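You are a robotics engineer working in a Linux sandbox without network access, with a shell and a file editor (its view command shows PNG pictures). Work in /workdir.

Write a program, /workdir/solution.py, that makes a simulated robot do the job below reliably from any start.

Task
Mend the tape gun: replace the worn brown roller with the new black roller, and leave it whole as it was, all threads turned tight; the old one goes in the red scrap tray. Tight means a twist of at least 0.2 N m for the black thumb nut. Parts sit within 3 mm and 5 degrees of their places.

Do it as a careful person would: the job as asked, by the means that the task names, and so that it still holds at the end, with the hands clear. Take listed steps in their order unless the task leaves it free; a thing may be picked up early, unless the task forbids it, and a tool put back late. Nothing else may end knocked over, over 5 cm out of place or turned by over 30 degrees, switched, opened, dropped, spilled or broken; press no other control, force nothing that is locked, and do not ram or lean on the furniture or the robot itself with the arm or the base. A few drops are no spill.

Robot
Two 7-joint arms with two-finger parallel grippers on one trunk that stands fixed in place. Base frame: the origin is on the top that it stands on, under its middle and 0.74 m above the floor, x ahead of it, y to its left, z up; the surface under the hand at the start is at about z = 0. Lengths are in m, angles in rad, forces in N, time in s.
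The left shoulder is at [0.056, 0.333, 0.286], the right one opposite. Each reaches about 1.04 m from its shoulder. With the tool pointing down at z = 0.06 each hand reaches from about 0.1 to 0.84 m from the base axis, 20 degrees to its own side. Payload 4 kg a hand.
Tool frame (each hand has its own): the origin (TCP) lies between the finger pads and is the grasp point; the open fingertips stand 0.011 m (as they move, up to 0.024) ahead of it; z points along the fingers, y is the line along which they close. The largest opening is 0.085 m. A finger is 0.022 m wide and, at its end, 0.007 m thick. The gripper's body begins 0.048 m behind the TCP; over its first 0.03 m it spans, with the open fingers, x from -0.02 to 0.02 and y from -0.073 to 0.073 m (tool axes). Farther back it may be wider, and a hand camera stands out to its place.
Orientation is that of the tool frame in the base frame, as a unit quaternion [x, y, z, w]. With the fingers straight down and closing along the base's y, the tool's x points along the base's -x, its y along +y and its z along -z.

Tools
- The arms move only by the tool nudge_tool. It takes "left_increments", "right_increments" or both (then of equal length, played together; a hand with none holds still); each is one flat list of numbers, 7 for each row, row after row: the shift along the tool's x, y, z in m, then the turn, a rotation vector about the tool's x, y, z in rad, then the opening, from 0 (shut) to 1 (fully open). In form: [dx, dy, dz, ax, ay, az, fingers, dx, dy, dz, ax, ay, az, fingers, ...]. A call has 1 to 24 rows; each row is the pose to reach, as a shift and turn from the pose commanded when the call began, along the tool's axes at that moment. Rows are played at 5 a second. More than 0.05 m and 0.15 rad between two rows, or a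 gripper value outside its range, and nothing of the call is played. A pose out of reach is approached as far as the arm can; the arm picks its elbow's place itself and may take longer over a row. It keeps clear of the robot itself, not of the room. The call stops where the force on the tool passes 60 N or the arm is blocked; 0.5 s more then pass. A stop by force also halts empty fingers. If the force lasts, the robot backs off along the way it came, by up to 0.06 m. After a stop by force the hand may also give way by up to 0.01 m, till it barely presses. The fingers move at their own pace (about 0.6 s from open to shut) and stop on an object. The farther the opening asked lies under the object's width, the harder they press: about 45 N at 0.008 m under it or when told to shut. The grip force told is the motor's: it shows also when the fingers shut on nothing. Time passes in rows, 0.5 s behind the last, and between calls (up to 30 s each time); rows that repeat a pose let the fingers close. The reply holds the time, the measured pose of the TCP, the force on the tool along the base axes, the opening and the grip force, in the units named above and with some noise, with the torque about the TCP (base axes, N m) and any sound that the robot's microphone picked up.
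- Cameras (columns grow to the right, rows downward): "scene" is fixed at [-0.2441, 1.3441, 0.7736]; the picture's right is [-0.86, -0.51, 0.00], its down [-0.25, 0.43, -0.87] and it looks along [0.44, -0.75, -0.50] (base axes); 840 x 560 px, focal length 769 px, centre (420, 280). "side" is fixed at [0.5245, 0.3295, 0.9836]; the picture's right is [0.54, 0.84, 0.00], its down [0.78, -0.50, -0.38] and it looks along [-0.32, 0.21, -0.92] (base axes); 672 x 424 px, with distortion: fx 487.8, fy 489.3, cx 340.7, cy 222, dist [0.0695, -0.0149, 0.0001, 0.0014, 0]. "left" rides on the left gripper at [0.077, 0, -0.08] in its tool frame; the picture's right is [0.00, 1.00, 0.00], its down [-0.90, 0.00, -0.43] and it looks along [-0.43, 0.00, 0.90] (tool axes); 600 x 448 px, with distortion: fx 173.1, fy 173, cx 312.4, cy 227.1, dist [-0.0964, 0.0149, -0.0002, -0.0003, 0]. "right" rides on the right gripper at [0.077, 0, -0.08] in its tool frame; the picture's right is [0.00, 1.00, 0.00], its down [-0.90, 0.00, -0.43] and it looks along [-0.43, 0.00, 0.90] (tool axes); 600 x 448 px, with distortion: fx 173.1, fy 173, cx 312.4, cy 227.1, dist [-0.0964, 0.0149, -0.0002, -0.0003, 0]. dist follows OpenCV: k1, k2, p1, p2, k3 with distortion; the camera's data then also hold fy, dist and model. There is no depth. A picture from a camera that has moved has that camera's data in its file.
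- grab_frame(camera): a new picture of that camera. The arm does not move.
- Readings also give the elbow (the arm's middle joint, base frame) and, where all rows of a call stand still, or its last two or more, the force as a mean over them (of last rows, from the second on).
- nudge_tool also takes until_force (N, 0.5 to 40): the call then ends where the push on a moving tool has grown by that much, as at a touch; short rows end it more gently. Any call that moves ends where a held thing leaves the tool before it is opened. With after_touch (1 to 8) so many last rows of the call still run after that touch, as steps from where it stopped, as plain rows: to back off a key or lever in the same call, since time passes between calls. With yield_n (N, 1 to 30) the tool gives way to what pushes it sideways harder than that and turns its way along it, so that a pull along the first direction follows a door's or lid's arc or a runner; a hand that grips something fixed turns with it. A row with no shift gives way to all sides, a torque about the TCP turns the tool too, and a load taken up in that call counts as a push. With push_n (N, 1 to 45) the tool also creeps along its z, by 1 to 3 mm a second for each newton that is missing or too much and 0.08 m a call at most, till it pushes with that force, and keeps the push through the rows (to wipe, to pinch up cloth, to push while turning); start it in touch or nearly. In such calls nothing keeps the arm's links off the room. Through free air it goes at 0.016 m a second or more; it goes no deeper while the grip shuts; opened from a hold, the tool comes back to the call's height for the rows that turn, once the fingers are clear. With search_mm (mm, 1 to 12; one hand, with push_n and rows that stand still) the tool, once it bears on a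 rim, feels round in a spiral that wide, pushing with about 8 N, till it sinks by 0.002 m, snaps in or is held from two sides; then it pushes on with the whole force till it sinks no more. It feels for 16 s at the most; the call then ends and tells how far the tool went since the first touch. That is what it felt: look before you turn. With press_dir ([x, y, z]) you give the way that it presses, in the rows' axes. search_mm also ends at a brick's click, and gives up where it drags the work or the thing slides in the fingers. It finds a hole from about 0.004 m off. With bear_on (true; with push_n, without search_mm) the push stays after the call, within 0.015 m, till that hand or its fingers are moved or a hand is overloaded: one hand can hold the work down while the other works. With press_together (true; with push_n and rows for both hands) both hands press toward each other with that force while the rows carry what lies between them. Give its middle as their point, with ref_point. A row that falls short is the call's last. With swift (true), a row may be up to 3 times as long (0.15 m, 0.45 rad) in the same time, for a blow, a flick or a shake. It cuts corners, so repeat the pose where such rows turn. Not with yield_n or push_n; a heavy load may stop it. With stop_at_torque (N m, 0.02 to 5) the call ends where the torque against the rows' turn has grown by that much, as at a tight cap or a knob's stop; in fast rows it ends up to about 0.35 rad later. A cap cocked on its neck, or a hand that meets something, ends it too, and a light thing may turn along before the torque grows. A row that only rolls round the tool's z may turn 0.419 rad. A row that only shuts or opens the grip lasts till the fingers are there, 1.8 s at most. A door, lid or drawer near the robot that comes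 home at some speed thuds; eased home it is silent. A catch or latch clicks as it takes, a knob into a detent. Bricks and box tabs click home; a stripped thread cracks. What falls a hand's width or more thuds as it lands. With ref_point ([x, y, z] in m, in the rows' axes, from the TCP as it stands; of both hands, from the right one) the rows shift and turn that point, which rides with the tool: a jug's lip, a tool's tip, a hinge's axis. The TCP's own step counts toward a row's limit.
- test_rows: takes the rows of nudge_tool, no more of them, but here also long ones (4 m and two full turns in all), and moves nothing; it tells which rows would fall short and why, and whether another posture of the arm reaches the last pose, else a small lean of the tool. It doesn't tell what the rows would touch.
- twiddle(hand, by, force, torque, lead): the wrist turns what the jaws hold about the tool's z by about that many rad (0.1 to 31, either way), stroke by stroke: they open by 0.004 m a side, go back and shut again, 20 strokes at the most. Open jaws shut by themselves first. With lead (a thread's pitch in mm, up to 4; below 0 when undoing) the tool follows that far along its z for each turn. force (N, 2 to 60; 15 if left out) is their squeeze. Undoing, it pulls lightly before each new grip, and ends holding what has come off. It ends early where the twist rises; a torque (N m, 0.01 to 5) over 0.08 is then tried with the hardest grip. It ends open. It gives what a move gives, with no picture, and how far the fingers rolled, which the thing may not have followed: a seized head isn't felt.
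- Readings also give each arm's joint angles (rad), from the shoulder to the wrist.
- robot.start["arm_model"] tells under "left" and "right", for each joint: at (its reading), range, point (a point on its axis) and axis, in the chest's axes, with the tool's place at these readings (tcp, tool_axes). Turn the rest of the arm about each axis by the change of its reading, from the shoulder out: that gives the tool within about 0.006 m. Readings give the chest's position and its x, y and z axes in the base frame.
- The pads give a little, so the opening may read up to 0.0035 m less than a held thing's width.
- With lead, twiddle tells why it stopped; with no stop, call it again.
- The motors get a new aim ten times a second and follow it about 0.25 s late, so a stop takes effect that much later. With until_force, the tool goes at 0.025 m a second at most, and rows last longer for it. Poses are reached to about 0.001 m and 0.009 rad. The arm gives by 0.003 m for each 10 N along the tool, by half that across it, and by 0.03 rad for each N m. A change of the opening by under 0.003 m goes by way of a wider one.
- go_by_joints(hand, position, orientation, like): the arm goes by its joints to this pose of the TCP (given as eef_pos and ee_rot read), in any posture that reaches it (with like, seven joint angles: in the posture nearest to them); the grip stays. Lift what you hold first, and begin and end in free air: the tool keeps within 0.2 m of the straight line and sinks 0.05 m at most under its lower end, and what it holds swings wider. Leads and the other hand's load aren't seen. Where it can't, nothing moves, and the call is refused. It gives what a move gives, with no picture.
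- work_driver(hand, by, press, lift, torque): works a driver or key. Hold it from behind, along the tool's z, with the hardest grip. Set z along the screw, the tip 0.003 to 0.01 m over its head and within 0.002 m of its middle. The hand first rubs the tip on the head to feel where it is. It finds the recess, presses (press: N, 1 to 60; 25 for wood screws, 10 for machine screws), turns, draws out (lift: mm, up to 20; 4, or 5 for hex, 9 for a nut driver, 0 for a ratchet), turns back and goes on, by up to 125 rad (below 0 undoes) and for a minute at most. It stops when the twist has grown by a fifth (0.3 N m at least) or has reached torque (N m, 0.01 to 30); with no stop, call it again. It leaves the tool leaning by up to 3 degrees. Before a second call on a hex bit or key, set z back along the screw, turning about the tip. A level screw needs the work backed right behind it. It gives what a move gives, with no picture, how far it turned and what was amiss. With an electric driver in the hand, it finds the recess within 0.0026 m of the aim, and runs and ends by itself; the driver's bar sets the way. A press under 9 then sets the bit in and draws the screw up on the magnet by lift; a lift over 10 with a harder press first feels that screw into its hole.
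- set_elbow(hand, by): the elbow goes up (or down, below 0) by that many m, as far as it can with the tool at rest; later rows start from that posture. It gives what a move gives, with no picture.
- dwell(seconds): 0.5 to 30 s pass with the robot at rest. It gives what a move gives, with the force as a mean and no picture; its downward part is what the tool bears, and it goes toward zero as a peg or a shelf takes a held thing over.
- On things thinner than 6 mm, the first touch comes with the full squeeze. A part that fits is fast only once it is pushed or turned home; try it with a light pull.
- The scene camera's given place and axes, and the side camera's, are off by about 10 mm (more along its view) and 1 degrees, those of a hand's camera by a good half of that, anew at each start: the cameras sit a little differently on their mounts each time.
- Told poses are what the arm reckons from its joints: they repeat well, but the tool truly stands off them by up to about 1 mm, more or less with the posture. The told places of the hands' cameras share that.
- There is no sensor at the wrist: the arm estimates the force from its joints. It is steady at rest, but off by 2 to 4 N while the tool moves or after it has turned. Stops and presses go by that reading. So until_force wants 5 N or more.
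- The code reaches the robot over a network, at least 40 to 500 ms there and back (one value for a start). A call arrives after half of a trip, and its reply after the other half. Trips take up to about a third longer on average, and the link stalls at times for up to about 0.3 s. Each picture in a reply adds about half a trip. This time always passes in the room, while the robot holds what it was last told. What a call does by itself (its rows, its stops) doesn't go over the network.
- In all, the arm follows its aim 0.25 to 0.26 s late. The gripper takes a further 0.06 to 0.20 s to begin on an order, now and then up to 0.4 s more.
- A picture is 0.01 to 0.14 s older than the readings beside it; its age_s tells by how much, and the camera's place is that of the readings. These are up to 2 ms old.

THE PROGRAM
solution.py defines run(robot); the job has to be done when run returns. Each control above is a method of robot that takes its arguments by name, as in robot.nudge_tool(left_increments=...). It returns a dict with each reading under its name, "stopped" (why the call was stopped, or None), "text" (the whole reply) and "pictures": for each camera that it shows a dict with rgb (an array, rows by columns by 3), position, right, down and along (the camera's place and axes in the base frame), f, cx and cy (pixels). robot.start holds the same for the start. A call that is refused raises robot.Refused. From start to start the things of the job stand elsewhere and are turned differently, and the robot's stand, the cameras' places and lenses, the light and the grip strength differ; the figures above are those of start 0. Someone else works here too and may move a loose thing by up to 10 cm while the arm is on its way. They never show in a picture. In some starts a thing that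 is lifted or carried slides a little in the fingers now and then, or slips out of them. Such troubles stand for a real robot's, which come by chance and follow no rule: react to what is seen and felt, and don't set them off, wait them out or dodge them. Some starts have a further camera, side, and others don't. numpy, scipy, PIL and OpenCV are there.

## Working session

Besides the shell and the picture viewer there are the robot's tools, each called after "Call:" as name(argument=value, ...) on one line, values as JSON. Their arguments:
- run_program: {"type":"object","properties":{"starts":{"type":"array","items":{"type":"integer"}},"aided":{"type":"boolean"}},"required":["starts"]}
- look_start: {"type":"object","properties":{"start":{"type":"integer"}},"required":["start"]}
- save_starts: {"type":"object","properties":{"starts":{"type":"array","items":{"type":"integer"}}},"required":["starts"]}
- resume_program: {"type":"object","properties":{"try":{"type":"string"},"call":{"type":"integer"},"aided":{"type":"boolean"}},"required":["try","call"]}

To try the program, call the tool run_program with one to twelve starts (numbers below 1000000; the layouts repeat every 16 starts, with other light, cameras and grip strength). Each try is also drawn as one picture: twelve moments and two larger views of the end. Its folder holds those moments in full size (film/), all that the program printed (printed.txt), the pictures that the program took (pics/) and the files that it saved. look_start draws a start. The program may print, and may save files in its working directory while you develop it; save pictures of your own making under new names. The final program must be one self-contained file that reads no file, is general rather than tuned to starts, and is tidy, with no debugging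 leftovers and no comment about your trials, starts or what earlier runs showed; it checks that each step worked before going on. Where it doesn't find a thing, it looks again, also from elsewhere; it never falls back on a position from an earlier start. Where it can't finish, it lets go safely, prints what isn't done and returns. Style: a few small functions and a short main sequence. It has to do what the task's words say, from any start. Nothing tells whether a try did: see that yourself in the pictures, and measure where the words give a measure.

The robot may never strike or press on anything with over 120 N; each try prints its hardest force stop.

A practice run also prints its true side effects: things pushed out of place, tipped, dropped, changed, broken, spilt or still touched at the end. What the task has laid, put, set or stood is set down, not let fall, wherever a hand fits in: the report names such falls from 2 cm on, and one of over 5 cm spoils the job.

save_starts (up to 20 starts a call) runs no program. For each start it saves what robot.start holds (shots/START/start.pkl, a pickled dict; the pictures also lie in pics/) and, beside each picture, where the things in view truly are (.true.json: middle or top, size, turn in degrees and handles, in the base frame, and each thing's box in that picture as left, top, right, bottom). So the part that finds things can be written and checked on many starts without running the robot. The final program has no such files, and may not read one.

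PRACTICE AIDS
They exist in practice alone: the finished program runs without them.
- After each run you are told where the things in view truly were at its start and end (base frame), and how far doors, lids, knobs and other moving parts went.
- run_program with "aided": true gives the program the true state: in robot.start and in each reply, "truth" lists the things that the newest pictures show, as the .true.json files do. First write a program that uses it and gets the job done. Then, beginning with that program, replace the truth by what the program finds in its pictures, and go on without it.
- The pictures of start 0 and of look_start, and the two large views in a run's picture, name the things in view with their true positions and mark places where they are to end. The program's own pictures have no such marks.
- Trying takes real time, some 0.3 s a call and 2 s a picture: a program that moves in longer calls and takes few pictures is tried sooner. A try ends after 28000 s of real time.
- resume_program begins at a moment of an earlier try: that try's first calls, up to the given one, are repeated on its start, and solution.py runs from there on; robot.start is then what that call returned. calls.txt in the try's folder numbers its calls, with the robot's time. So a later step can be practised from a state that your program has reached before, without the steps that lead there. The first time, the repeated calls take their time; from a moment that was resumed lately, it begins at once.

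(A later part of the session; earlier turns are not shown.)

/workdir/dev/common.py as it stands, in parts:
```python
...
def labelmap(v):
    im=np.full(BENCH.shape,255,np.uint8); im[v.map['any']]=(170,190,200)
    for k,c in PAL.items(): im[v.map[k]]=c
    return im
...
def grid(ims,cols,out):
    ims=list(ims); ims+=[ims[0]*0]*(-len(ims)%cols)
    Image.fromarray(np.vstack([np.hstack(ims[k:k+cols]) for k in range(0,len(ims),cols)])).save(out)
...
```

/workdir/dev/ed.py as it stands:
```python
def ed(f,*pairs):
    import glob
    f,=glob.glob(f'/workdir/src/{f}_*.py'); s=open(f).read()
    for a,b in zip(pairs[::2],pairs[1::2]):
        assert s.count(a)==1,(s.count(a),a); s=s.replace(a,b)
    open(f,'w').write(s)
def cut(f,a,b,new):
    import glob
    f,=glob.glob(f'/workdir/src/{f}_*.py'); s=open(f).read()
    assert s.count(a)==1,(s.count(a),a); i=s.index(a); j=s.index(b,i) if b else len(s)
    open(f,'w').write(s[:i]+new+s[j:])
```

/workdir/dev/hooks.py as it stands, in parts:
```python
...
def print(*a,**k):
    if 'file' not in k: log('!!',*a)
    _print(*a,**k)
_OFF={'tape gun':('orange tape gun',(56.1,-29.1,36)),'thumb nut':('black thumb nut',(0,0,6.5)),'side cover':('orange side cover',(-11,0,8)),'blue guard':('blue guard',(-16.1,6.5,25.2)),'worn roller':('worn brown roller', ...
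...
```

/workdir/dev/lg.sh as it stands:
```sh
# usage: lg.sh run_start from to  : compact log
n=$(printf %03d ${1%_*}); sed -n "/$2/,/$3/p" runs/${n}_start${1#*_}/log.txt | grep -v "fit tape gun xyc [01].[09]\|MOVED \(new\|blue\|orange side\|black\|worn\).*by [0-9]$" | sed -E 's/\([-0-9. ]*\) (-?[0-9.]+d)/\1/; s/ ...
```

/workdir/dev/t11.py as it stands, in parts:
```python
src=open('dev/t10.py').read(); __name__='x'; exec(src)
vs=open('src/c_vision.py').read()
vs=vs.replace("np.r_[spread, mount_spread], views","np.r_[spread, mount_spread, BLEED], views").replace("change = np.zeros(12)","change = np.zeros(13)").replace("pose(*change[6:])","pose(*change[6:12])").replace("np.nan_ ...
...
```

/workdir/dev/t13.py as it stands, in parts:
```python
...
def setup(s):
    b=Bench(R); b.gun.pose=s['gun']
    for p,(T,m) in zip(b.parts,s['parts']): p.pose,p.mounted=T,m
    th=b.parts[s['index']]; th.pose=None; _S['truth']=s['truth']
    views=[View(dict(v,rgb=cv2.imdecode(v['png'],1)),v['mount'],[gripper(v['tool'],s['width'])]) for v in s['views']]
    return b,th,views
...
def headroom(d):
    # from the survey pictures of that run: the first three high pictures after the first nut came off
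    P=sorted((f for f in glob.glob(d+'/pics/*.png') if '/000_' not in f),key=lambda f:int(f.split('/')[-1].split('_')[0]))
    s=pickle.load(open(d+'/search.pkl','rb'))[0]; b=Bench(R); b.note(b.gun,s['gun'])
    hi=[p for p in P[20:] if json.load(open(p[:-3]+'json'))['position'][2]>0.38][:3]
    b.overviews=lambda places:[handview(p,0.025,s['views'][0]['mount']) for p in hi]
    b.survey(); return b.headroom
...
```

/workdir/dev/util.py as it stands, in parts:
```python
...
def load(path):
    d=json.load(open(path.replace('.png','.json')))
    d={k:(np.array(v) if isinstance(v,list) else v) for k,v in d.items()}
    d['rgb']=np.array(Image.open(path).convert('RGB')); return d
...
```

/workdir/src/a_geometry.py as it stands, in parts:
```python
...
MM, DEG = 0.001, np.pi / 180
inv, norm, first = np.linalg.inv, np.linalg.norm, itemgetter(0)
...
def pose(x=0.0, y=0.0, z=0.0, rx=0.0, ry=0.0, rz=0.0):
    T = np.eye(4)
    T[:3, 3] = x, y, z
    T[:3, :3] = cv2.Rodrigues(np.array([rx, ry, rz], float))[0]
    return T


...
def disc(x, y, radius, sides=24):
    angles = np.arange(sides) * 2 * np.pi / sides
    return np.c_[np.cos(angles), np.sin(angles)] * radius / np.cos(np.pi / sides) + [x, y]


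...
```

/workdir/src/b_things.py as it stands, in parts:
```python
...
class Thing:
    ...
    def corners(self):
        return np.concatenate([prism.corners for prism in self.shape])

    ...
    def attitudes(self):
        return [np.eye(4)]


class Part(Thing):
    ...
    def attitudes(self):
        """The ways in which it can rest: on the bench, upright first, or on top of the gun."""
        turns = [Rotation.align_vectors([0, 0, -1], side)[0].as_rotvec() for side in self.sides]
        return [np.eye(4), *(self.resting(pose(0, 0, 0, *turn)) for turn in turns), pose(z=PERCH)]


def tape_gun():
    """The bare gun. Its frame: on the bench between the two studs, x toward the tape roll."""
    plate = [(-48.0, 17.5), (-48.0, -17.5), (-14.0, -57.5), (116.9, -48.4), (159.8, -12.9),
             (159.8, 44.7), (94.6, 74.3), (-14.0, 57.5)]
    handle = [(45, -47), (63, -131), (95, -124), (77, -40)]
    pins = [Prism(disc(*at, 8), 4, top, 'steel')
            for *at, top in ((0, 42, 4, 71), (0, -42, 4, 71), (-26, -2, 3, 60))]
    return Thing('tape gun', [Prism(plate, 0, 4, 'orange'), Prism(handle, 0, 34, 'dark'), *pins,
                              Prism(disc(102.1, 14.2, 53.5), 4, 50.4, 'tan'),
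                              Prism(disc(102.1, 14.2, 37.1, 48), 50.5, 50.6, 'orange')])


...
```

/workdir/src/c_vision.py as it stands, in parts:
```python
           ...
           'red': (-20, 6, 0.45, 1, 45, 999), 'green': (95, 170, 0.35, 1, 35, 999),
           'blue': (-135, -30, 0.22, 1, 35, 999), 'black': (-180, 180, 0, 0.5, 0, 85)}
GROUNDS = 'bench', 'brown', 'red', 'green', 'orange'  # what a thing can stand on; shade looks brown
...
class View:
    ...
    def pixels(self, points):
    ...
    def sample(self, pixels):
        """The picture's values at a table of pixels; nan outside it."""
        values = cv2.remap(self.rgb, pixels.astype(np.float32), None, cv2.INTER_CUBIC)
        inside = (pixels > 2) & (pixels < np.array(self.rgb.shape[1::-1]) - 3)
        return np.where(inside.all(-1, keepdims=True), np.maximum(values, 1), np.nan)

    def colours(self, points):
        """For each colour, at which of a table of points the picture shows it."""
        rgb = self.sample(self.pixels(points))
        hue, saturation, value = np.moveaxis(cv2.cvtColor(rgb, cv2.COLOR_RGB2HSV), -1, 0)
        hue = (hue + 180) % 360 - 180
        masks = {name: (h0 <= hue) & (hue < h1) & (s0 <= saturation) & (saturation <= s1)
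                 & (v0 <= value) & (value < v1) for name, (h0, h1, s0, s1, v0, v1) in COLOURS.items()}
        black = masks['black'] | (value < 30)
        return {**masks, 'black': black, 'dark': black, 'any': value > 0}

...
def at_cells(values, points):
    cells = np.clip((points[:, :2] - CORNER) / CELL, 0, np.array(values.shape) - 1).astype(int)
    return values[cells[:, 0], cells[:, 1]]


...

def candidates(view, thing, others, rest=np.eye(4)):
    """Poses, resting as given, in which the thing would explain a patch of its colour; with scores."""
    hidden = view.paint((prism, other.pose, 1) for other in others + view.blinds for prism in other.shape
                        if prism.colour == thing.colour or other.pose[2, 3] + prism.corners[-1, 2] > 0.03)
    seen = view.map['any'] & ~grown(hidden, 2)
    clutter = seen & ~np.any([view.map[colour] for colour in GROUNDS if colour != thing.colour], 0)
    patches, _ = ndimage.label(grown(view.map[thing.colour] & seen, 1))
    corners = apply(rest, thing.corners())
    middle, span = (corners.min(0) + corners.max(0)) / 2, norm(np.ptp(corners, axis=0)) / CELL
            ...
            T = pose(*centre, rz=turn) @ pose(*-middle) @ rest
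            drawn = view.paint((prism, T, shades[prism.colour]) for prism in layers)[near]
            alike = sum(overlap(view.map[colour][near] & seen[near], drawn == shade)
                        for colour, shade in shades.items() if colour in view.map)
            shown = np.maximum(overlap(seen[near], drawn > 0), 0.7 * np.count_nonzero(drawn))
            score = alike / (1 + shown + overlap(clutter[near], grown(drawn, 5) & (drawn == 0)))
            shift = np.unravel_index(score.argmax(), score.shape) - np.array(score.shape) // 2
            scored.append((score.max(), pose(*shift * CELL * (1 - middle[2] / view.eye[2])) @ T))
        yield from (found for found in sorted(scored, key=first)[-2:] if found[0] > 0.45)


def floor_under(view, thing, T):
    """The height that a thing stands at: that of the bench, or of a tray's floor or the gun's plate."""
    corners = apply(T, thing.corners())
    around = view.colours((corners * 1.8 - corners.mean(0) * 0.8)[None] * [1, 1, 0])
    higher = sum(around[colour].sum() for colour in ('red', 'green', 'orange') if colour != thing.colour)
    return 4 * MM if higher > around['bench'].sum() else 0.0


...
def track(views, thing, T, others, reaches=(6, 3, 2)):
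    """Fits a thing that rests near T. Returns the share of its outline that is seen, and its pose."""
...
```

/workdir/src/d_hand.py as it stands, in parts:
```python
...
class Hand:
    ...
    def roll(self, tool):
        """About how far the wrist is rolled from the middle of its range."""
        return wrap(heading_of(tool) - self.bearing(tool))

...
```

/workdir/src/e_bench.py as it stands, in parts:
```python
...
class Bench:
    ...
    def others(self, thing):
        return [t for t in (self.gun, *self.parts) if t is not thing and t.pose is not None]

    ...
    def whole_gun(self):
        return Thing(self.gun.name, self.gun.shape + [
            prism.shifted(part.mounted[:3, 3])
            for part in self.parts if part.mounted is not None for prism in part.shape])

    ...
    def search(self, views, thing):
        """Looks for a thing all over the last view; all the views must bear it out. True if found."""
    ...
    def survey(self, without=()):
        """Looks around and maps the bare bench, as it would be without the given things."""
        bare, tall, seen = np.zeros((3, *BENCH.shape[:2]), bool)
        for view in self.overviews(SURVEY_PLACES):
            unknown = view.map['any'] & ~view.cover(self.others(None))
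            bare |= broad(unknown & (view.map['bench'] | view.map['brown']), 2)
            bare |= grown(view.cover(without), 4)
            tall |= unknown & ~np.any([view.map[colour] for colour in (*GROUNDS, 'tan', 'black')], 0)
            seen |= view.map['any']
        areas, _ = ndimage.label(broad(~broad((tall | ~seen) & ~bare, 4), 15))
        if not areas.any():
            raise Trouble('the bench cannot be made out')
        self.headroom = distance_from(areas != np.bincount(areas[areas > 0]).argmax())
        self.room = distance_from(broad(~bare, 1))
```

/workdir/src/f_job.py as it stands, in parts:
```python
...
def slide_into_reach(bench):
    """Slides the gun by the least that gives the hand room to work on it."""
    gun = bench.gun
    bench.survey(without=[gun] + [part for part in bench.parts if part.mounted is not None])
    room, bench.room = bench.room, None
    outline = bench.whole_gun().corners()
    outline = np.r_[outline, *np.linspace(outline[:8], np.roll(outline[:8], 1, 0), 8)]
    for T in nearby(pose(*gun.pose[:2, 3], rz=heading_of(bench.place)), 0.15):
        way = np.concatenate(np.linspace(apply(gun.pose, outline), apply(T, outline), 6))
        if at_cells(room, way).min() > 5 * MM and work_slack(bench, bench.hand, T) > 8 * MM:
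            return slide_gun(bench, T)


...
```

```bash
cd /workdir && cp -r src src_bak_028 && python - <<'E'
exec(open('dev/ed.py').read())
ed('b','''    plate = [(-48.0, 17.5), (-48.0, -17.5), (-14.0, -57.5), (116.9, -48.4), (159.8, -12.9),
             (159.8, 44.7), (94.6, 74.3), (-14.0, 57.5)]''','''    plate = [(-48.1, 17.1), (-48.0, -20.3), (-13.4, -57.7), (96.9, -49.5), (148.4, -23.9),
             (159.2, -8.5), (159.1, 41.1), (144.4, 57.4), (91.6, 73.8), (-14.0, 57.6)]''','disc(102.1, 14.2, 37.1, 48)','disc(102.1, 14.2, 37, 48)')
ed('f','''    outline = bench.whole_gun().corners()
    outline = np.r_[outline, *np.linspace(outline[:8], np.roll(outline[:8], 1, 0), 8)]
''','''    plate = gun.shape[0].corners
    outline = np.r_[bench.whole_gun().corners(), *np.linspace(plate, np.roll(plate, 1, 0), 8)]
''')
E
time python dev/t13.py 'runs/028_start91'; W=220 sh dev/lg.sh 28_91 "STEP screw_on" "END" | head -80
```

```text
028_start91 0 16 new roller ('-', [([0.189, 0.244, 0.023], 0)])
028_start91 1 17 new roller ('-', [([0.189, 0.244, 0.023], 0)])
028_start91 2 18 new roller (188.4 245.0 0.0) 0.0d tilt 0.0 err (-0.6 1.0 0.0) true -141d 0
028_start91 3 169 thumb nut ('-', [([0.189, 0.159, 0.067], 0), ([0.016, 0.128, 0.007], 0)])
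028_start91 4 170 thumb nut (12.2 133.3 13.0) -27.9d tilt 90.0 err (2.0 2.2 6.0) true -8d 0
028_start91 5 176 thumb nut ('-', [([0.189, 0.159, 0.067], 0), ([0.016, 0.128, 0.007], 0)])
028_start91 6 177 thumb nut ('-', [([0.189, 0.159, 0.067], 0), ([0.016, 0.128, 0.007], 0)])
028_start91 7 178 thumb nut ('-', [([0.189, 0.159, 0.067], 0), ([0.016, 0.128, 0.007], 0)])
028_start91 8 179 thumb nut ('-', [([0.189, 0.159, 0.067], 0), ([0.016, 0.128, 0.007], 0)])
028_start91 9 229 thumb nut (373.7 60.7 0.0) 15.0d tilt 0.0 err (-0.3 0.7 -0.5) true 30d 0
[465 603s] STEP screw_on thumb nut rt 2043
[471 607s] p138 fit thumb nut xy 1.00 9.1d err (-0.4 0.9 -0.5) true -14d 0 
[473 609s] p139 fit thumb nut xy 1.00 9.1d err (-0.3 0.7 -0.5) true -14d 0 
[476 613s] TAKE 9.1d err (-0.3 -0.3 -0.5) true -14d 0 tool (150.0 31.1 25.7) h 54 lean -0 w 0.0239 g 35.2
[477 616s] CARRY thumb nut 1 goals -> 59.0d tilt 0.4 err (0.2 -0.5 -0.2) true 36d 1 h 104 lean 0
[478 616s] p140 fit thumb nut xyzb 0.96 59.0d tilt 1.6 err (0.2 -0.5 -0.9) true 36d 1 
[480 619s] p141 fit thumb nut xyzb 1.00 60.0d tilt 0.2 err (0.2 -0.5 -0.7) true 37d 1 
[483 622s] FEED True 59.3d tilt 0.1 err (0.3 -0.5 0.2) true 36d 1 tool (188.9 158.4 92.4) h 104 lean -1 w 0.0239 g 35.5
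[484 622s] p142 fit thumb nut xyzb 0.92 59.3d tilt 0.2 err (0.4 -0.4 -0.3) true 36d 1 
[485 623s] SLIDE_HOME True 59.4d tilt 0.3 err (0.3 0.1 -0.2) true 36d 0 tool (188.8 158.8 90.5) h 104 lean -1 w 0.0239 g 35.5
[488 626s] p143 fit thumb nut xyz 0.86 14.1d err (0.3 0.7 0.6) true 36d 0 
[552 725s] p165 fit thumb nut xyz 0.95 11.7d err (0.3 0.7 -0.4) true 124d 0 
[552 725s] STEP screw_on thumb nut rt 2416
[558 731s] p166 fit thumb nut xy 1.00 14.7d err (-0.3 0.9 -0.5) true -8d 0 
[559 733s] MOVED black thumb nut [0.016, 0.128, 0.007] -8.0 0 by 74
[560 733s] p167 fit thumb nut xy 0.00 14.7d err (73.7 -7.1 -0.5) true -8d 0 
[567 739s] p169 fit thumb nut xyz 0.10 11.7d err (17.0 -81.8 11.5) true 124d 0 
[567 739s] p169 fit thumb nut xyc 0.70 -85.4d tilt 90.0 err (1.0 2.2 6.0) true -8d 0 
[567 739s] p169 fit thumb nut xyc 0.65 86.4d tilt 90.0 err (3.1 0.4 6.0) true -8d 0 
[570 741s] p170 fit thumb nut xyz 0.15 11.7d err (17.1 -81.8 10.1) true 124d 0 
[570 741s] p170 fit thumb nut xyc 0.92 -27.9d tilt 90.0 err (2.0 2.2 6.0) true -8d 0 
[570 741s] p170 fit thumb nut xyc 0.88 135.0d tilt 90.0 err (2.9 2.4 6.0) true -8d 0 
[570 741s] !! screw_on: the thumb nut was not seen where it had been
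[572 744s] CARRY thumb nut 1 goals -> None
[587 756s] p174 fit thumb nut xyc 0.45 -22.0d tilt 90.0 err (-0.3 0.8 6.0) true -8d 0 
[594 763s] p176 fit thumb nut xyz 0.04 11.7d err (17.1 -81.8 10.8) true 124d 0 
[594 763s] p176 fit thumb nut xyc 0.61 94.2d tilt 90.0 err (0.0 -0.2 6.0) true -8d 0 
[594 763s] p176 fit thumb nut xyc 0.71 -82.7d tilt 90.0 err (0.2 1.7 6.0) true -8d 0 
[597 766s] p177 fit thumb nut xyz 0.11 11.7d err (17.1 -81.8 11.7) true 124d 0 
[600 770s] p178 fit thumb nut xyz 0.12 11.7d err (17.1 -81.8 10.0) true 124d 0 
[603 773s] p179 fit thumb nut xyz 0.14 11.7d err (17.1 -81.8 8.9) true 124d 0 
[606 777s] p180 fit thumb nut xyz 0.18 11.7d err (17.1 -81.7 10.8) true 124d 0 
[606 777s] p180 fit thumb nut xyc 0.56 -115.8d tilt 90.0 err (3.3 -0.4 6.0) true -8d 0 
[606 777s] p180 fit thumb nut xyc 0.86 16.1d tilt 90.0 err (2.1 -0.7 6.0) true -8d 0 
[606 777s] p180 fit thumb nut xyc 0.58 77.2d tilt 90.0 err (-2.4 472.6 -54.0) true 124d 0 
[606 777s] !! screw_on: the thumb nut was not seen where it had been
[608 779s] CARRY thumb nut 1 goals -> None
[619 787s] CARRY thumb nut 4 goals -> None
[623 791s] p184 fit thumb nut xyc 0.54 18.1d tilt 90.0 err (0.7 0.3 6.0) true -8d 0 
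[630 797s] p186 fit thumb nut xyz 0.06 11.7d err (17.1 -81.8 11.9) true 124d 0 
[630 797s] p186 fit thumb nut xyc 0.81 -37.5d tilt 90.0 err (1.7 2.7 6.0) true -8d 0 
[630 797s] p186 fit thumb nut xyc 0.61 94.8d tilt 90.0 err (0.8 -1.5 6.0) true -8d 0 
[630 797s] !! screw_on: the thumb nut was not seen where it had been
[632 799s] CARRY thumb nut 1 goals -> None
[647 812s] p190 fit thumb nut xyc 0.46 -37.4d tilt 90.0 err (-0.4 1.0 6.0) true -8d 0 
[654 819s] p192 fit thumb nut xyz 0.15 11.7d err (17.0 -81.8 12.8) true 124d 0 
[657 822s] p193 fit thumb nut xyz 0.12 11.7d err (17.1 -81.8 11.1) true 124d 0 
[657 822s] p193 fit thumb nut xyc 0.98 148.6d tilt 90.0 err (4.0 1.8 6.0) true -8d 0 
[657 822s] p193 fit thumb nut xyc 0.85 138.2d tilt 90.0 err (3.5 1.8 6.0) true -8d 0 
[657 822s] !! screw_on: the thumb nut was not seen where it had been
[659 824s] CARRY thumb nut 1 goals -> None
[670 832s] CARRY thumb nut 4 goals -> None
[674 838s] p197 fit thumb nut xyc 0.58 148.2d tilt 90.0 err (1.0 0.3 6.0) true -8d 0 
[676 839s] p198 fit thumb nut xyc 0.77 146.6d tilt 90.0 err (-0.7 1.5 6.0) true -8d 0 
[679 844s] TAKE 146.6d tilt 90.0 err (-1.7 0.5 6.0) true -10d 0 tool (14.0 131.0 30.9) h 147 lean 0 w 0.0239 g 36.9
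[680 849s] CARRY thumb nut 12 goals -> 60.7d tilt 90.0 err (-2.1 0.3 6.7) true 4d 0 h 160 lean 0
[681 849s] p199 fit thumb nut xyzb 1.00 137.1d tilt 89.5 err (-1.8 1.5 4.7) true 4d 0 
[684 856s] call {'until_force': 5} (369.5 58.7 31.3) F [-1.1, 0.7, 0.4] T 0.04 w 0.0239 36.8 STOP 
[687 858s] p200 fit thumb nut xyc 0.66 161.1d tilt 90.0 err (0.3 0.8 6.0) true 4d 0 
[697 870s] CARRY thumb nut 4 goals -> None
[697 870s] USE left 11.7d err (0.4 0.2 0.0) true 12d 0
[707 886s] p204 fit tape gun xyc 0.75 12.5d err (-2.3 9.1 0.0) true 12d 0 
[707 886s] p204 fit tape gun xyc 0.75 12.5d err (-2.3 9.1 0.0) true 12d 0 
[707 886s] p204 fit tape gun xyc 0.74 12.4d err (-2.4 9.1 0.0) true 12d 0 
[707 886s] p204 fit tape gun xyc 0.75 12.4d err (-2.4 9.0 0.0) true 12d 0 
[726 908s] CARRY thumb nut 4 goals -> None
[730 913s] p211 fit thumb nut xyc 0.58 161.1d tilt 90.0 err (1.4 -0.1 6.0) true 4d 0 
[732 915s] p212 fit thumb nut xyc 0.76 157.7d tilt 90.0 err (0.6 0.2 6.0) true 4d 0 
[735 919s] TAKE 157.7d tilt 90.0 err (0.6 0.2 6.0) true 3d 1 tool (372.1 57.2 30.5) h 158 lean -0 w 0.0244 g 37.5
[736 921s] CARRY thumb nut 15 goals -> 162.9d tilt 90.0 err (-0.5 0.0 6.6) true 18d 1 h 173 lean -0
[737 921s] p213 fit thumb nut xyzb 0.96 172.5d tilt 86.4 err (-1.1 0.3 3.7) true 18d 1 
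[743 931s] p214 fit thumb nut xyc 0.61 173.1d tilt 90.0 err (-1.2 0.7 6.0) true 17d 0 
[744 931s] test left hand would fall short: row 3, 4 (row 3: joint 6, 7 at its end (1 is at the shoulder); short by 0.019 m and 0.646 rad; another
[759 956s] p218 fit thumb nut xyc 0.56 172.7d tilt 90.0 err (0.1 0.1 6.0) true 17d 0 
[761 958s] p219 fit thumb nut xyc 0.68 174.4d tilt 90.0 err (1.2 0.5 6.0) true 17d 0 
[763 960s] call {'until_force': 8} (338.6 -28.7 30.8) F [0.7, 0.1, 1.2] T -0.03 w 0.0345 0.1 STOP 
[763 960s] !! screw_on: the fingers met something at the thumb nut
[764 963s] USE right 11.6d err (0.2 -0.3 0.0) true 12d 0
[770 979s] CARRY thumb nut 1 goals -> None
[772 979s] test right hand would fall short: row 4 (row 4: joint 6, 7 at its end (1 is at the shoulder); short by 0.022 m and 0.0 rad; another pos
real	0m9.505s
user	0m9.047s
sys	0m0.243s
```

```bash
cd /workdir && cat > /tmp/t.py <<'E'
__name__='x'; exec(open('dev/t13.py').read())
d='runs/028_start91'; H=headroom(d); print(at_cells(H,np.array([[0.016,0.128,0]])))
S=pickle.load(open(d+'/search.pkl','rb'))
ims=[]
for i in (3,4,5):
    b,th,views=setup(S[i])
    print(i,[(round(s,2),(T[:2,3]/MM).round()) for s,T in candidates(views[-1],th,b.others(th))], track(views,th,pose(0.016,0.128),b.others(th),(10,5,3,2))[0])
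    ims.append(views[-1].lens['rgb'])
im=labelmap(views[-1]); im[(H>0.008)&(H<0.012)]=(0,255,255); ims.append(im[0:448,300:900])
grid(ims,2,'v/a.png')
E
python /tmp/t.py
```

```text
[0.068]
3 [(np.float64(0.52), array([ -62., -905.])), (np.float64(0.52), array([ -62., -905.]))] 1.0
4 [(np.float64(0.47), array([  5., -14.])), (np.float64(0.47), array([  5., -14.]))] 1.0
5 [(np.float64(0.51), array([ -61., -883.])), (np.float64(0.51), array([ -61., -883.])), (np.float64(0.51), array([-3.,  1.])), (np.float64(0.51), array([-3.,  1.])), (np.float64(0.46), array([  4., -10.])), (np.float64(0.46), array([  4., -10.])), (np.float64(0.52), array([215., 712.])), (np.float64(0.52), array([215., 712.]))] 1.0
```

View /workdir/v/a.png

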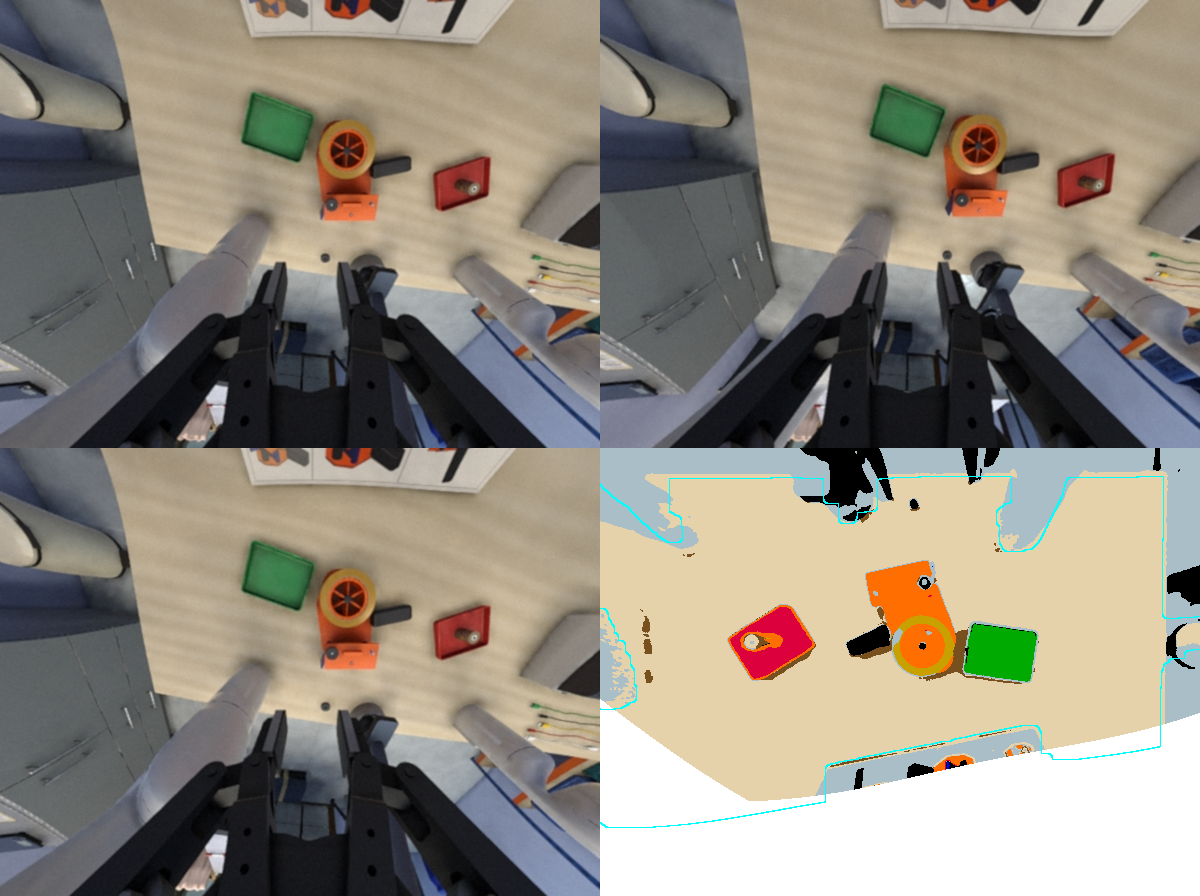

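```bash
cd /workdir && cat > /tmp/t.py <<'E'
__name__='x'; exec(open('dev/t13.py').read())
src=open('src/c_vision.py').read(); exec(src[src.index('def candidates'):src.index('def floor_under')].replace('> 0.45','> 0.15'))
import os
for d in sorted(glob.glob('runs/02[1-8]_start*')):
  if not os.path.exists(d+'/search.pkl'): continue
  for i,s in enumerate(pickle.load(open(d+'/search.pkl','rb'))):
    if s['name']!='thumb nut': continue
    b,th,views=setup(s)
    ts=[t for t in s['truth'] if t['name']==_OFF[th.name][0] and t['centre'][2]<0.03 and not any(o.name==th.name and norm(o.pose[:2,3]-t['centre'][:2])<0.01 for o in b.others(th))]
    if not ts: continue
    c=np.array(ts[0]['centre']); out=[]
    for rest in th.attitudes()[:2]:
        C=[(sc,T) for sc,T in candidates(views[-1],th,b.others(th),rest) if norm(T[:2,3]-c[:2])<0.02]
        if C: sc,T=max(C,key=first); out.append(f"{sc:.2f}/{track(views,th,T,b.others(th),(10,5,3,2))[0]:.2f}")
        else: out.append('-')
    v=views[-1]
    print(d[5:],i,c,ts[0]['tilt'],out,v.sample(v.pixels(c[None,None]+[0.005,0.005,0.005])).round(),round(norm(v.eye-c),2))
E
time python /tmp/t.py
```

```text
023_start32 0 [0.179 0.523 0.012] 90 ['0.19/1.00', '0.30/0.88'] [[[213. 105.  61.]]] 0.43
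023_start32 1 [0.179 0.523 0.012] 90 ['0.15/1.00', '0.24/0.94'] [[[214.  99.  49.]]] 0.48
023_start32 2 [0.179 0.523 0.012] 90 ['-', '0.17/1.00'] [[[268. 126.  62.]]] 0.47
023_start32 3 [0.179 0.523 0.012] 90 ['-', '-'] [[[273. 146.  97.]]] 0.45
023_start32 4 [0.179 0.523 0.012] 90 ['0.19/1.00', '0.30/0.85'] [[[209. 103.  59.]]] 0.43
023_start32 5 [0.179 0.523 0.012] 90 ['0.15/1.00', '0.24/1.00'] [[[217.  98.  47.]]] 0.48
023_start33 0 [0.228 0.215 0.007] 0 ['0.57/1.00', '0.67/0.67'] [[[68. 64. 65.]]] 0.41
023_start35 0 [0.172 0.163 0.007] 0 ['0.58/1.00', '0.73/0.79'] [[[69. 67. 64.]]] 0.44
023_start35 1 [0.089 0.205 0.007] 180 ['0.52/1.00', '0.65/0.82'] [[[61. 62. 61.]]] 0.47
023_start40 0 [0.059 0.076 0.007] 0 ['0.64/1.00', '0.74/1.00'] [[[54. 53. 54.]]] 0.51
023_start40 1 [0.358 0.26  0.007] 0 ['0.83/1.00', '0.80/0.59'] [[[46. 42. 39.]]] 0.41
023_start43 0 [ 0.092 -0.08   0.007] 0 ['0.45/1.00', '0.58/0.99'] [[[67. 70. 71.]]] 0.55
023_start43 1 [0.245 0.035 0.007] 0 ['0.74/1.00', '0.88/0.72'] [[[61. 59. 57.]]] 0.45
023_start44 0 [0.26  0.274 0.011] 0 ['-', '-'] [[[256. 133.  88.]]] 0.44
023_start44 1 [0.26  0.274 0.011] 0 ['-', '-'] [[[245. 126.  79.]]] 0.46
023_start44 2 [0.26  0.274 0.011] 0 ['-', '-'] [[[244. 115.  62.]]] 0.45
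023_start44 3 [0.26  0.274 0.011] 0 ['-', '-'] [[[261. 141.  96.]]] 0.45
023_start47 0 [0.24  0.163 0.011] 180 ['-', '-'] [[[257. 112.  50.]]] 0.42
023_start47 1 [0.24  0.163 0.011] 180 ['-', '-'] [[[254. 114.  54.]]] 0.42
023_start47 2 [0.24  0.163 0.011] 180 ['-', '-'] [[[260. 120.  57.]]] 0.42
023_start47 3 [0.24  0.163 0.011] 180 ['-', '-'] [[[249. 113.  54.]]] 0.42
023_start47 4 [0.24  0.163 0.011] 180 ['-', '-'] [[[253. 115.  55.]]] 0.42
026_start54 1 [0.454 0.302 0.007] 0 ['0.61/1.00', '0.58/0.74'] [[[59. 59. 60.]]] 0.41
026_start55 4 [0.348 0.292 0.007] 0 ['0.75/1.00', '0.69/0.78'] [[[54. 53. 55.]]] 0.41
027_start75 1 [0.201 0.056 0.007] 0 ['0.71/1.00', '0.83/0.64'] [[[69. 64. 61.]]] 0.44
028_start86 1 [0.197 0.208 0.007] 0 ['0.61/1.00', '0.73/0.86'] [[[68. 69. 69.]]] 0.49
028_start91 3 [0.016 0.128 0.007] 0 ['0.31/1.00', '0.48/0.65'] [[[83. 82. 79.]]] 0.49
028_start91 4 [0.016 0.128 0.007] 0 ['0.33/1.00', '0.48/0.88'] [[[82. 82. 81.]]] 0.49
028_start91 5 [0.016 0.128 0.007] 0 ['0.31/1.00', '0.47/0.71'] [[[80. 80. 77.]]] 0.49
028_start91 6 [0.016 0.128 0.007] 0 ['0.23/1.00', '0.36/0.84'] [[[85. 84. 83.]]] 0.49
028_start91 7 [0.016 0.128 0.007] 0 ['0.25/1.00', '0.36/0.81'] [[[89. 89. 89.]]] 0.5
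028_start91 8 [0.016 0.128 0.007] 0 ['0.25/1.00', '0.36/0.86'] [[[91. 89. 84.]]] 0.53
028_start91 9 [0.374 0.06  0.007] 0 ['0.71/1.00', '0.78/0.46'] [[[46. 45. 46.]]] 0.44
real	0m51.328s
user	0m49.752s
sys	0m0.418s
```

```bash
cd /workdir && python dev/t13.py 'runs/02[3678]_start*' > /tmp/before.txt 2>&1; python - <<'E'
exec(open('dev/ed.py').read())
ed('c',"""'blue': (-135, -30, 0.22, 1, 35, 999), 'black': (-180, 180, 0, 0.5, 0, 85)}""","""'blue': (-135, -30, 0.22, 1, 35, 999), 'dark': (-180, 180, 0, 0.5, 0, 85),
           'grey': (-180, 180, 0, 0.2, 0, 115)}""",
"""        black = masks['black'] | (value < 30)
        return {**masks, 'black': black, 'dark': black, 'any': value > 0}""","""        dark = masks['dark'] | (value < 30)
        return {**masks, 'dark': dark, 'black': dark | masks['grey'], 'any': value > 0}""")
ed('e',"(*GROUNDS, 'tan', 'black')","(*GROUNDS, 'tan', 'dark')")
E
python /tmp/t.py; python dev/t13.py 'runs/02[3678]_start*' > /tmp/after.txt 2>&1; wc -l /tmp/before.txt /tmp/after.txt; diff <(cut -c1-45 /tmp/before.txt) <(cut -c1-45 /tmp/after.txt) | head -5; tail -3 /tmp/after.txt
```

```text
023_start32 0 [0.179 0.523 0.012] 90 ['0.23/1.00', '0.34/0.88'] [[[213. 105.  61.]]] 0.43
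023_start32 1 [0.179 0.523 0.012] 90 ['0.18/0.98', '0.30/0.97'] [[[214.  99.  49.]]] 0.48
023_start32 2 [0.179 0.523 0.012] 90 ['-', '0.17/1.00'] [[[268. 126.  62.]]] 0.47
023_start32 3 [0.179 0.523 0.012] 90 ['-', '-'] [[[273. 146.  97.]]] 0.45
023_start32 4 [0.179 0.523 0.012] 90 ['0.24/1.00', '0.36/0.82'] [[[209. 103.  59.]]] 0.43
023_start32 5 [0.179 0.523 0.012] 90 ['0.19/0.98', '0.32/1.00'] [[[217.  98.  47.]]] 0.48
023_start33 0 [0.228 0.215 0.007] 0 ['0.76/1.00', '0.77/0.84'] [[[68. 64. 65.]]] 0.41
023_start35 0 [0.172 0.163 0.007] 0 ['0.65/1.00', '0.81/0.95'] [[[69. 67. 64.]]] 0.44
023_start35 1 [0.089 0.205 0.007] 180 ['0.60/1.00', '0.74/0.92'] [[[61. 62. 61.]]] 0.47
023_start40 0 [0.059 0.076 0.007] 0 ['0.70/1.00', '0.80/1.00'] [[[54. 53. 54.]]] 0.51
023_start40 1 [0.358 0.26  0.007] 0 ['0.83/1.00', '0.80/0.59'] [[[46. 42. 39.]]] 0.41
023_start43 0 [ 0.092 -0.08   0.007] 0 ['0.62/1.00', '0.74/0.81'] [[[67. 70. 71.]]] 0.55
023_start43 1 [0.245 0.035 0.007] 0 ['0.74/1.00', '0.89/0.76'] [[[61. 59. 57.]]] 0.45
023_start44 0 [0.26  0.274 0.011] 0 ['-', '-'] [[[256. 133.  88.]]] 0.44
023_start44 1 [0.26  0.274 0.011] 0 ['-', '-'] [[[245. 126.  79.]]] 0.46
023_start44 2 [0.26  0.274 0.011] 0 ['-', '-'] [[[244. 115.  62.]]] 0.45
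023_start44 3 [0.26  0.274 0.011] 0 ['-', '-'] [[[261. 141.  96.]]] 0.45
023_start47 0 [0.24  0.163 0.011] 180 ['-', '-'] [[[257. 112.  50.]]] 0.42
023_start47 1 [0.24  0.163 0.011] 180 ['-', '-'] [[[254. 114.  54.]]] 0.42
023_start47 2 [0.24  0.163 0.011] 180 ['-', '-'] [[[260. 120.  57.]]] 0.42
023_start47 3 [0.24  0.163 0.011] 180 ['-', '-'] [[[249. 113.  54.]]] 0.42
023_start47 4 [0.24  0.163 0.011] 180 ['-', '-'] [[[253. 115.  55.]]] 0.42
026_start54 1 [0.454 0.302 0.007] 0 ['0.72/1.00', '0.62/0.78'] [[[59. 59. 60.]]] 0.41
026_start55 4 [0.348 0.292 0.007] 0 ['0.80/1.00', '0.71/0.75'] [[[54. 53. 55.]]] 0.41
027_start75 1 [0.201 0.056 0.007] 0 ['0.71/1.00', '0.83/0.64'] [[[69. 64. 61.]]] 0.44
028_start86 1 [0.197 0.208 0.007] 0 ['0.69/1.00', '0.81/0.97'] [[[68. 69. 69.]]] 0.49
028_start91 3 [0.016 0.128 0.007] 0 ['0.49/1.00', '0.63/0.93'] [[[83. 82. 79.]]] 0.49
028_start91 4 [0.016 0.128 0.007] 0 ['0.47/1.00', '0.65/0.91'] [[[82. 82. 81.]]] 0.49
028_start91 5 [0.016 0.128 0.007] 0 ['0.47/1.00', '0.62/0.89'] [[[80. 80. 77.]]] 0.49
028_start91 6 [0.016 0.128 0.007] 0 ['0.38/1.00', '0.51/0.94'] [[[85. 84. 83.]]] 0.49
028_start91 7 [0.016 0.128 0.007] 0 ['0.55/1.00', '0.68/0.93'] [[[89. 89. 89.]]] 0.5
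028_start91 8 [0.016 0.128 0.007] 0 ['0.56/1.00', '0.68/0.64'] [[[91. 89. 84.]]] 0.53
028_start91 9 [0.374 0.06  0.007] 0 ['0.71/1.00', '0.78/0.46'] [[[46. 45. 46.]]] 0.44
  141 /tmp/before.txt
  141 /tmp/after.txt
  282 total
8c8
< 023_start30 1 123 new roller ('-', [([0.157, 
---
> 023_start30 1 123 new roller (157.8 451.4 0.0
34c34
028_start92 4 129 new roller (215.9 425.6 0.0) 0.0d tilt 0.0 err (-1.1 1.6 0.0) true 94d 180
028_start93 0 16 new roller (321.5 404.8 0.0) 0.0d tilt 0.0 err (-1.5 -0.2 0.0) true -39d 0
028_start93 1 132 side cover (173.4 -114.4 0.0) -4.3d tilt 0.0 err (-0.6 -0.6 0.0) true -4d 0
```

```bash
cd /workdir && python - <<'E'
exec(open('dev/ed.py').read())
ed('c',"""        yield from (found for found in sorted(scored, key=first)[-2:] if found[0] > 0.45)""","""        least = 0.45 if rest[2, 3] else 0.3
        yield from (found for found in sorted(scored, key=first)[-2:] if found[0] > least)""")
E
time python dev/t13.py 'runs/02[3678]_start*' > /tmp/after2.txt 2>&1; diff /tmp/before.txt /tmp/after.txt | grep "^[<>]" | sed -E 's/ +/ /g' | cut -c1-130 | awk '{k=$2" "$3; if($1=="<")a[k]=$0; else {x=(a[k]~/\(.-.,/); y=($0~/\(.-.,/); if(x!=y || a[k]~/tilt 9/) {print a[k]; print $0}}}'; echo ----; grep -v "('-'" /tmp/after2.txt | sed -E 's/ +/ /g' | python -c "
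import sys,re
for l in sys.stdin:
    m=re.search(r'err \((.*?)\)',l)
    if not m or max(abs(float(x)) for x in m.group(1).split())>3: print(l.rstrip())
"; grep -c "('-'" /tmp/before.txt /tmp/after.txt /tmp/after2.txt
```

```text
< 023_start30 1 123 new roller ('-', [([0.157, 0.449, 0.023], 0)])
> 023_start30 1 123 new roller (157.8 451.4 0.0) 0.0d tilt 0.0 err (0.8 2.4 0.0) true -56d 0
< 023_start43 10 153 new roller (192.0 224.3 14.0) -94.1d tilt 90.0 err (0.4 0.4 -0.0) true 176d 90
> 023_start43 10 153 new roller (191.9 224.3 14.0) -94.1d tilt 90.0 err (0.3 0.4 -0.0) true 176d 90
< 026_start55 3 153 new roller (400.8 -33.3 14.0) -114.4d tilt 90.0 err (0.3 0.8 -0.0) true 156d 90
> 026_start55 3 153 new roller (400.8 -33.3 14.0) -114.3d tilt 90.0 err (0.3 0.8 -0.0) true 156d 90
< 028_start91 0 16 new roller ('-', [([0.189, 0.244, 0.023], 0)])
> 028_start91 0 16 new roller (188.2 245.9 0.0) 0.0d tilt 0.0 err (-0.8 1.9 0.0) true -141d 0
< 028_start91 1 17 new roller ('-', [([0.189, 0.244, 0.023], 0)])
> 028_start91 1 17 new roller (188.4 245.5 0.0) 0.0d tilt 0.0 err (-0.6 1.5 0.0) true -141d 0
< 028_start91 3 169 thumb nut ('-', [([0.189, 0.159, 0.067], 0), ([0.016, 0.128, 0.007], 0)])
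> 028_start91 3 169 thumb nut (15.8 128.9 0.0) 15.0d tilt 0.0 err (-0.2 0.9 -0.5) true -8d 0
< 028_start91 4 170 thumb nut (12.2 133.3 13.0) -27.9d tilt 90.0 err (2.0 2.2 6.0) true -8d 0
> 028_start91 4 170 thumb nut (16.0 128.9 0.0) 15.0d tilt 0.0 err (-0.0 0.9 -0.5) true -8d 0
< 028_start91 5 176 thumb nut ('-', [([0.189, 0.159, 0.067], 0), ([0.016, 0.128, 0.007], 0)])
> 028_start91 5 176 thumb nut (16.0 128.8 0.0) 15.0d tilt 0.0 err (-0.0 0.8 -0.5) true -8d 0
< 028_start91 6 177 thumb nut ('-', [([0.189, 0.159, 0.067], 0), ([0.016, 0.128, 0.007], 0)])
> 028_start91 6 177 thumb nut (25.5 126.0 13.0) 148.3d tilt 90.0 err (4.0 1.4 6.0) true -8d 0
< 028_start91 7 178 thumb nut ('-', [([0.189, 0.159, 0.067], 0), ([0.016, 0.128, 0.007], 0)])
> 028_start91 7 178 thumb nut (15.6 127.8 0.0) 15.0d tilt 0.0 err (-0.4 -0.2 -0.5) true -8d 0
< 028_start91 8 179 thumb nut ('-', [([0.189, 0.159, 0.067], 0), ([0.016, 0.128, 0.007], 0)])
> 028_start91 8 179 thumb nut (15.4 127.9 0.0) 15.0d tilt 0.0 err (-0.6 -0.1 -0.5) true -8d 0
< 028_start92 1 120 new roller (193.5 372.0 14.0) 51.9d tilt 90.0 err (0.7 1.1 -0.0) true -37d 90
> 028_start92 1 120 new roller (193.6 372.0 14.0) 51.8d tilt 90.0 err (0.8 1.1 -0.0) true -37d 90
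----
023_start43 12 173 blue guard (223.5 -11.0 4.0) 17.0d tilt 0.0 err (0.2 1.5 4.2) true 16d 0
023_start43 13 174 blue guard (223.2 -10.5 4.0) 16.7d tilt 0.0 err (-0.1 2.1 4.2) true 16d 0
023_start43 16 177 blue guard (224.6 -13.3 4.0) 16.3d tilt 0.0 err (1.4 -0.6 4.2) true 16d 0
023_start44 0 51 thumb nut (334.3 396.1 0.0) 15.0d tilt 0.0 err (74.3 122.1 -4.5) true -149d 0
023_start44 1 52 thumb nut (334.3 396.4 0.0) 15.0d tilt 0.0 err (74.3 122.4 -4.5) true -149d 0
023_start44 2 53 thumb nut (334.1 395.5 0.0) 15.0d tilt 0.0 err (74.1 121.5 -4.5) true -149d 0
023_start44 3 54 thumb nut (333.9 395.4 0.0) 15.0d tilt 0.0 err (73.9 121.4 -4.5) true -149d 0
023_start47 0 51 thumb nut (406.8 429.4 0.0) 15.0d tilt 0.0 err (140.8 273.4 -58.5) true 18d 0
023_start47 1 57 thumb nut (406.9 429.4 0.0) 15.0d tilt 0.0 err (140.9 273.4 -58.5) true 18d 0
023_start47 2 63 thumb nut (406.9 429.6 0.0) 15.0d tilt 0.0 err (140.9 273.6 -58.5) true 18d 0
023_start47 3 69 thumb nut (406.7 429.5 0.0) 15.0d tilt 0.0 err (140.7 273.5 -58.5) true 18d 0
023_start47 4 75 thumb nut (407.0 429.7 0.0) 15.0d tilt 0.0 err (141.0 273.7 -58.5) true 18d 0
026_start50 1 111 blue guard (300.6 -92.0 25.8) 111.8d tilt 92.3 err (7.5 -17.7 -22.6) true -66d 91
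026_start52 2 133 worn roller (420.6 143.7 14.0) 59.6d tilt 90.0 err (3.2 -0.5 -0.0) true 149d 90
026_start52 6 137 worn roller (444.1 183.3 14.0) -121.2d tilt 90.0 err (3.2 -0.3 -0.0) true 149d 90
026_start52 7 143 worn roller (444.0 183.6 14.0) -121.0d tilt 90.0 err (3.2 -0.1 -0.0) true 149d 90
/tmp/before.txt:23
/tmp/after.txt:15
/tmp/after2.txt:15
real	2m2.648s
user	1m59.311s
sys	0m2.020s
```

```bash
cd /workdir && grep "023_start4[47] [01] \|028_start91 6\|026_start50 1" /tmp/before.txt /tmp/after2.txt | cut -c1-150; python - <<'E'
import pickle
for r in ('44','47'):
    s=pickle.load(open(f'/workdir/runs/023_start{r}/search.pkl','rb'))[0]; print(s['parts'][-1],[t['centre'] for t in s['truth'] if 'new black' in t['name']])
E
```

```text
/tmp/before.txt:023_start44 0 51 thumb nut (334.3 396.1 0.0) 15.0d tilt 0.0 err (74.3 122.1 -4.5) true -149d 0
/tmp/before.txt:023_start44 1 52 thumb nut (334.3 396.4 0.0) 15.0d tilt 0.0 err (74.3 122.4 -4.5) true -149d 0
/tmp/before.txt:023_start47 0 51 thumb nut (406.8 429.3 0.0) 15.0d tilt 0.0 err (140.8 273.3 -58.5) true 18d 0
/tmp/before.txt:023_start47 1 57 thumb nut (406.9 429.4 0.0) 15.0d tilt 0.0 err (140.9 273.4 -58.5) true 18d 0
/tmp/before.txt:026_start50 1 111 blue guard (300.6 -92.0 25.8) 111.8d tilt 92.3 err (7.5 -17.7 -22.6) true -66d 91
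/tmp/before.txt:028_start91 6 177 thumb nut ('-', [([0.189, 0.159, 0.067], 0), ([0.016, 0.128, 0.007], 0)])
/tmp/after2.txt:023_start44 0 51 thumb nut (334.3 396.1 0.0) 15.0d tilt 0.0 err (74.3 122.1 -4.5) true -149d 0
/tmp/after2.txt:023_start44 1 52 thumb nut (334.3 396.4 0.0) 15.0d tilt 0.0 err (74.3 122.4 -4.5) true -149d 0
/tmp/after2.txt:023_start47 0 51 thumb nut (406.8 429.4 0.0) 15.0d tilt 0.0 err (140.8 273.4 -58.5) true 18d 0
/tmp/after2.txt:023_start47 1 57 thumb nut (406.9 429.4 0.0) 15.0d tilt 0.0 err (140.9 273.4 -58.5) true 18d 0
/tmp/after2.txt:026_start50 1 111 blue guard (300.6 -92.0 25.8) 111.8d tilt 92.3 err (7.5 -17.7 -22.6) true -66d 91
/tmp/after2.txt:028_start91 6 177 thumb nut (16.0 128.6 0.0) 15.0d tilt 0.0 err (0.0 0.6 -0.5) true -8d 0
(None, None) [[0.335, 0.397, 0.023]]
(None, None) [[0.405, 0.431, 0.023]]
```

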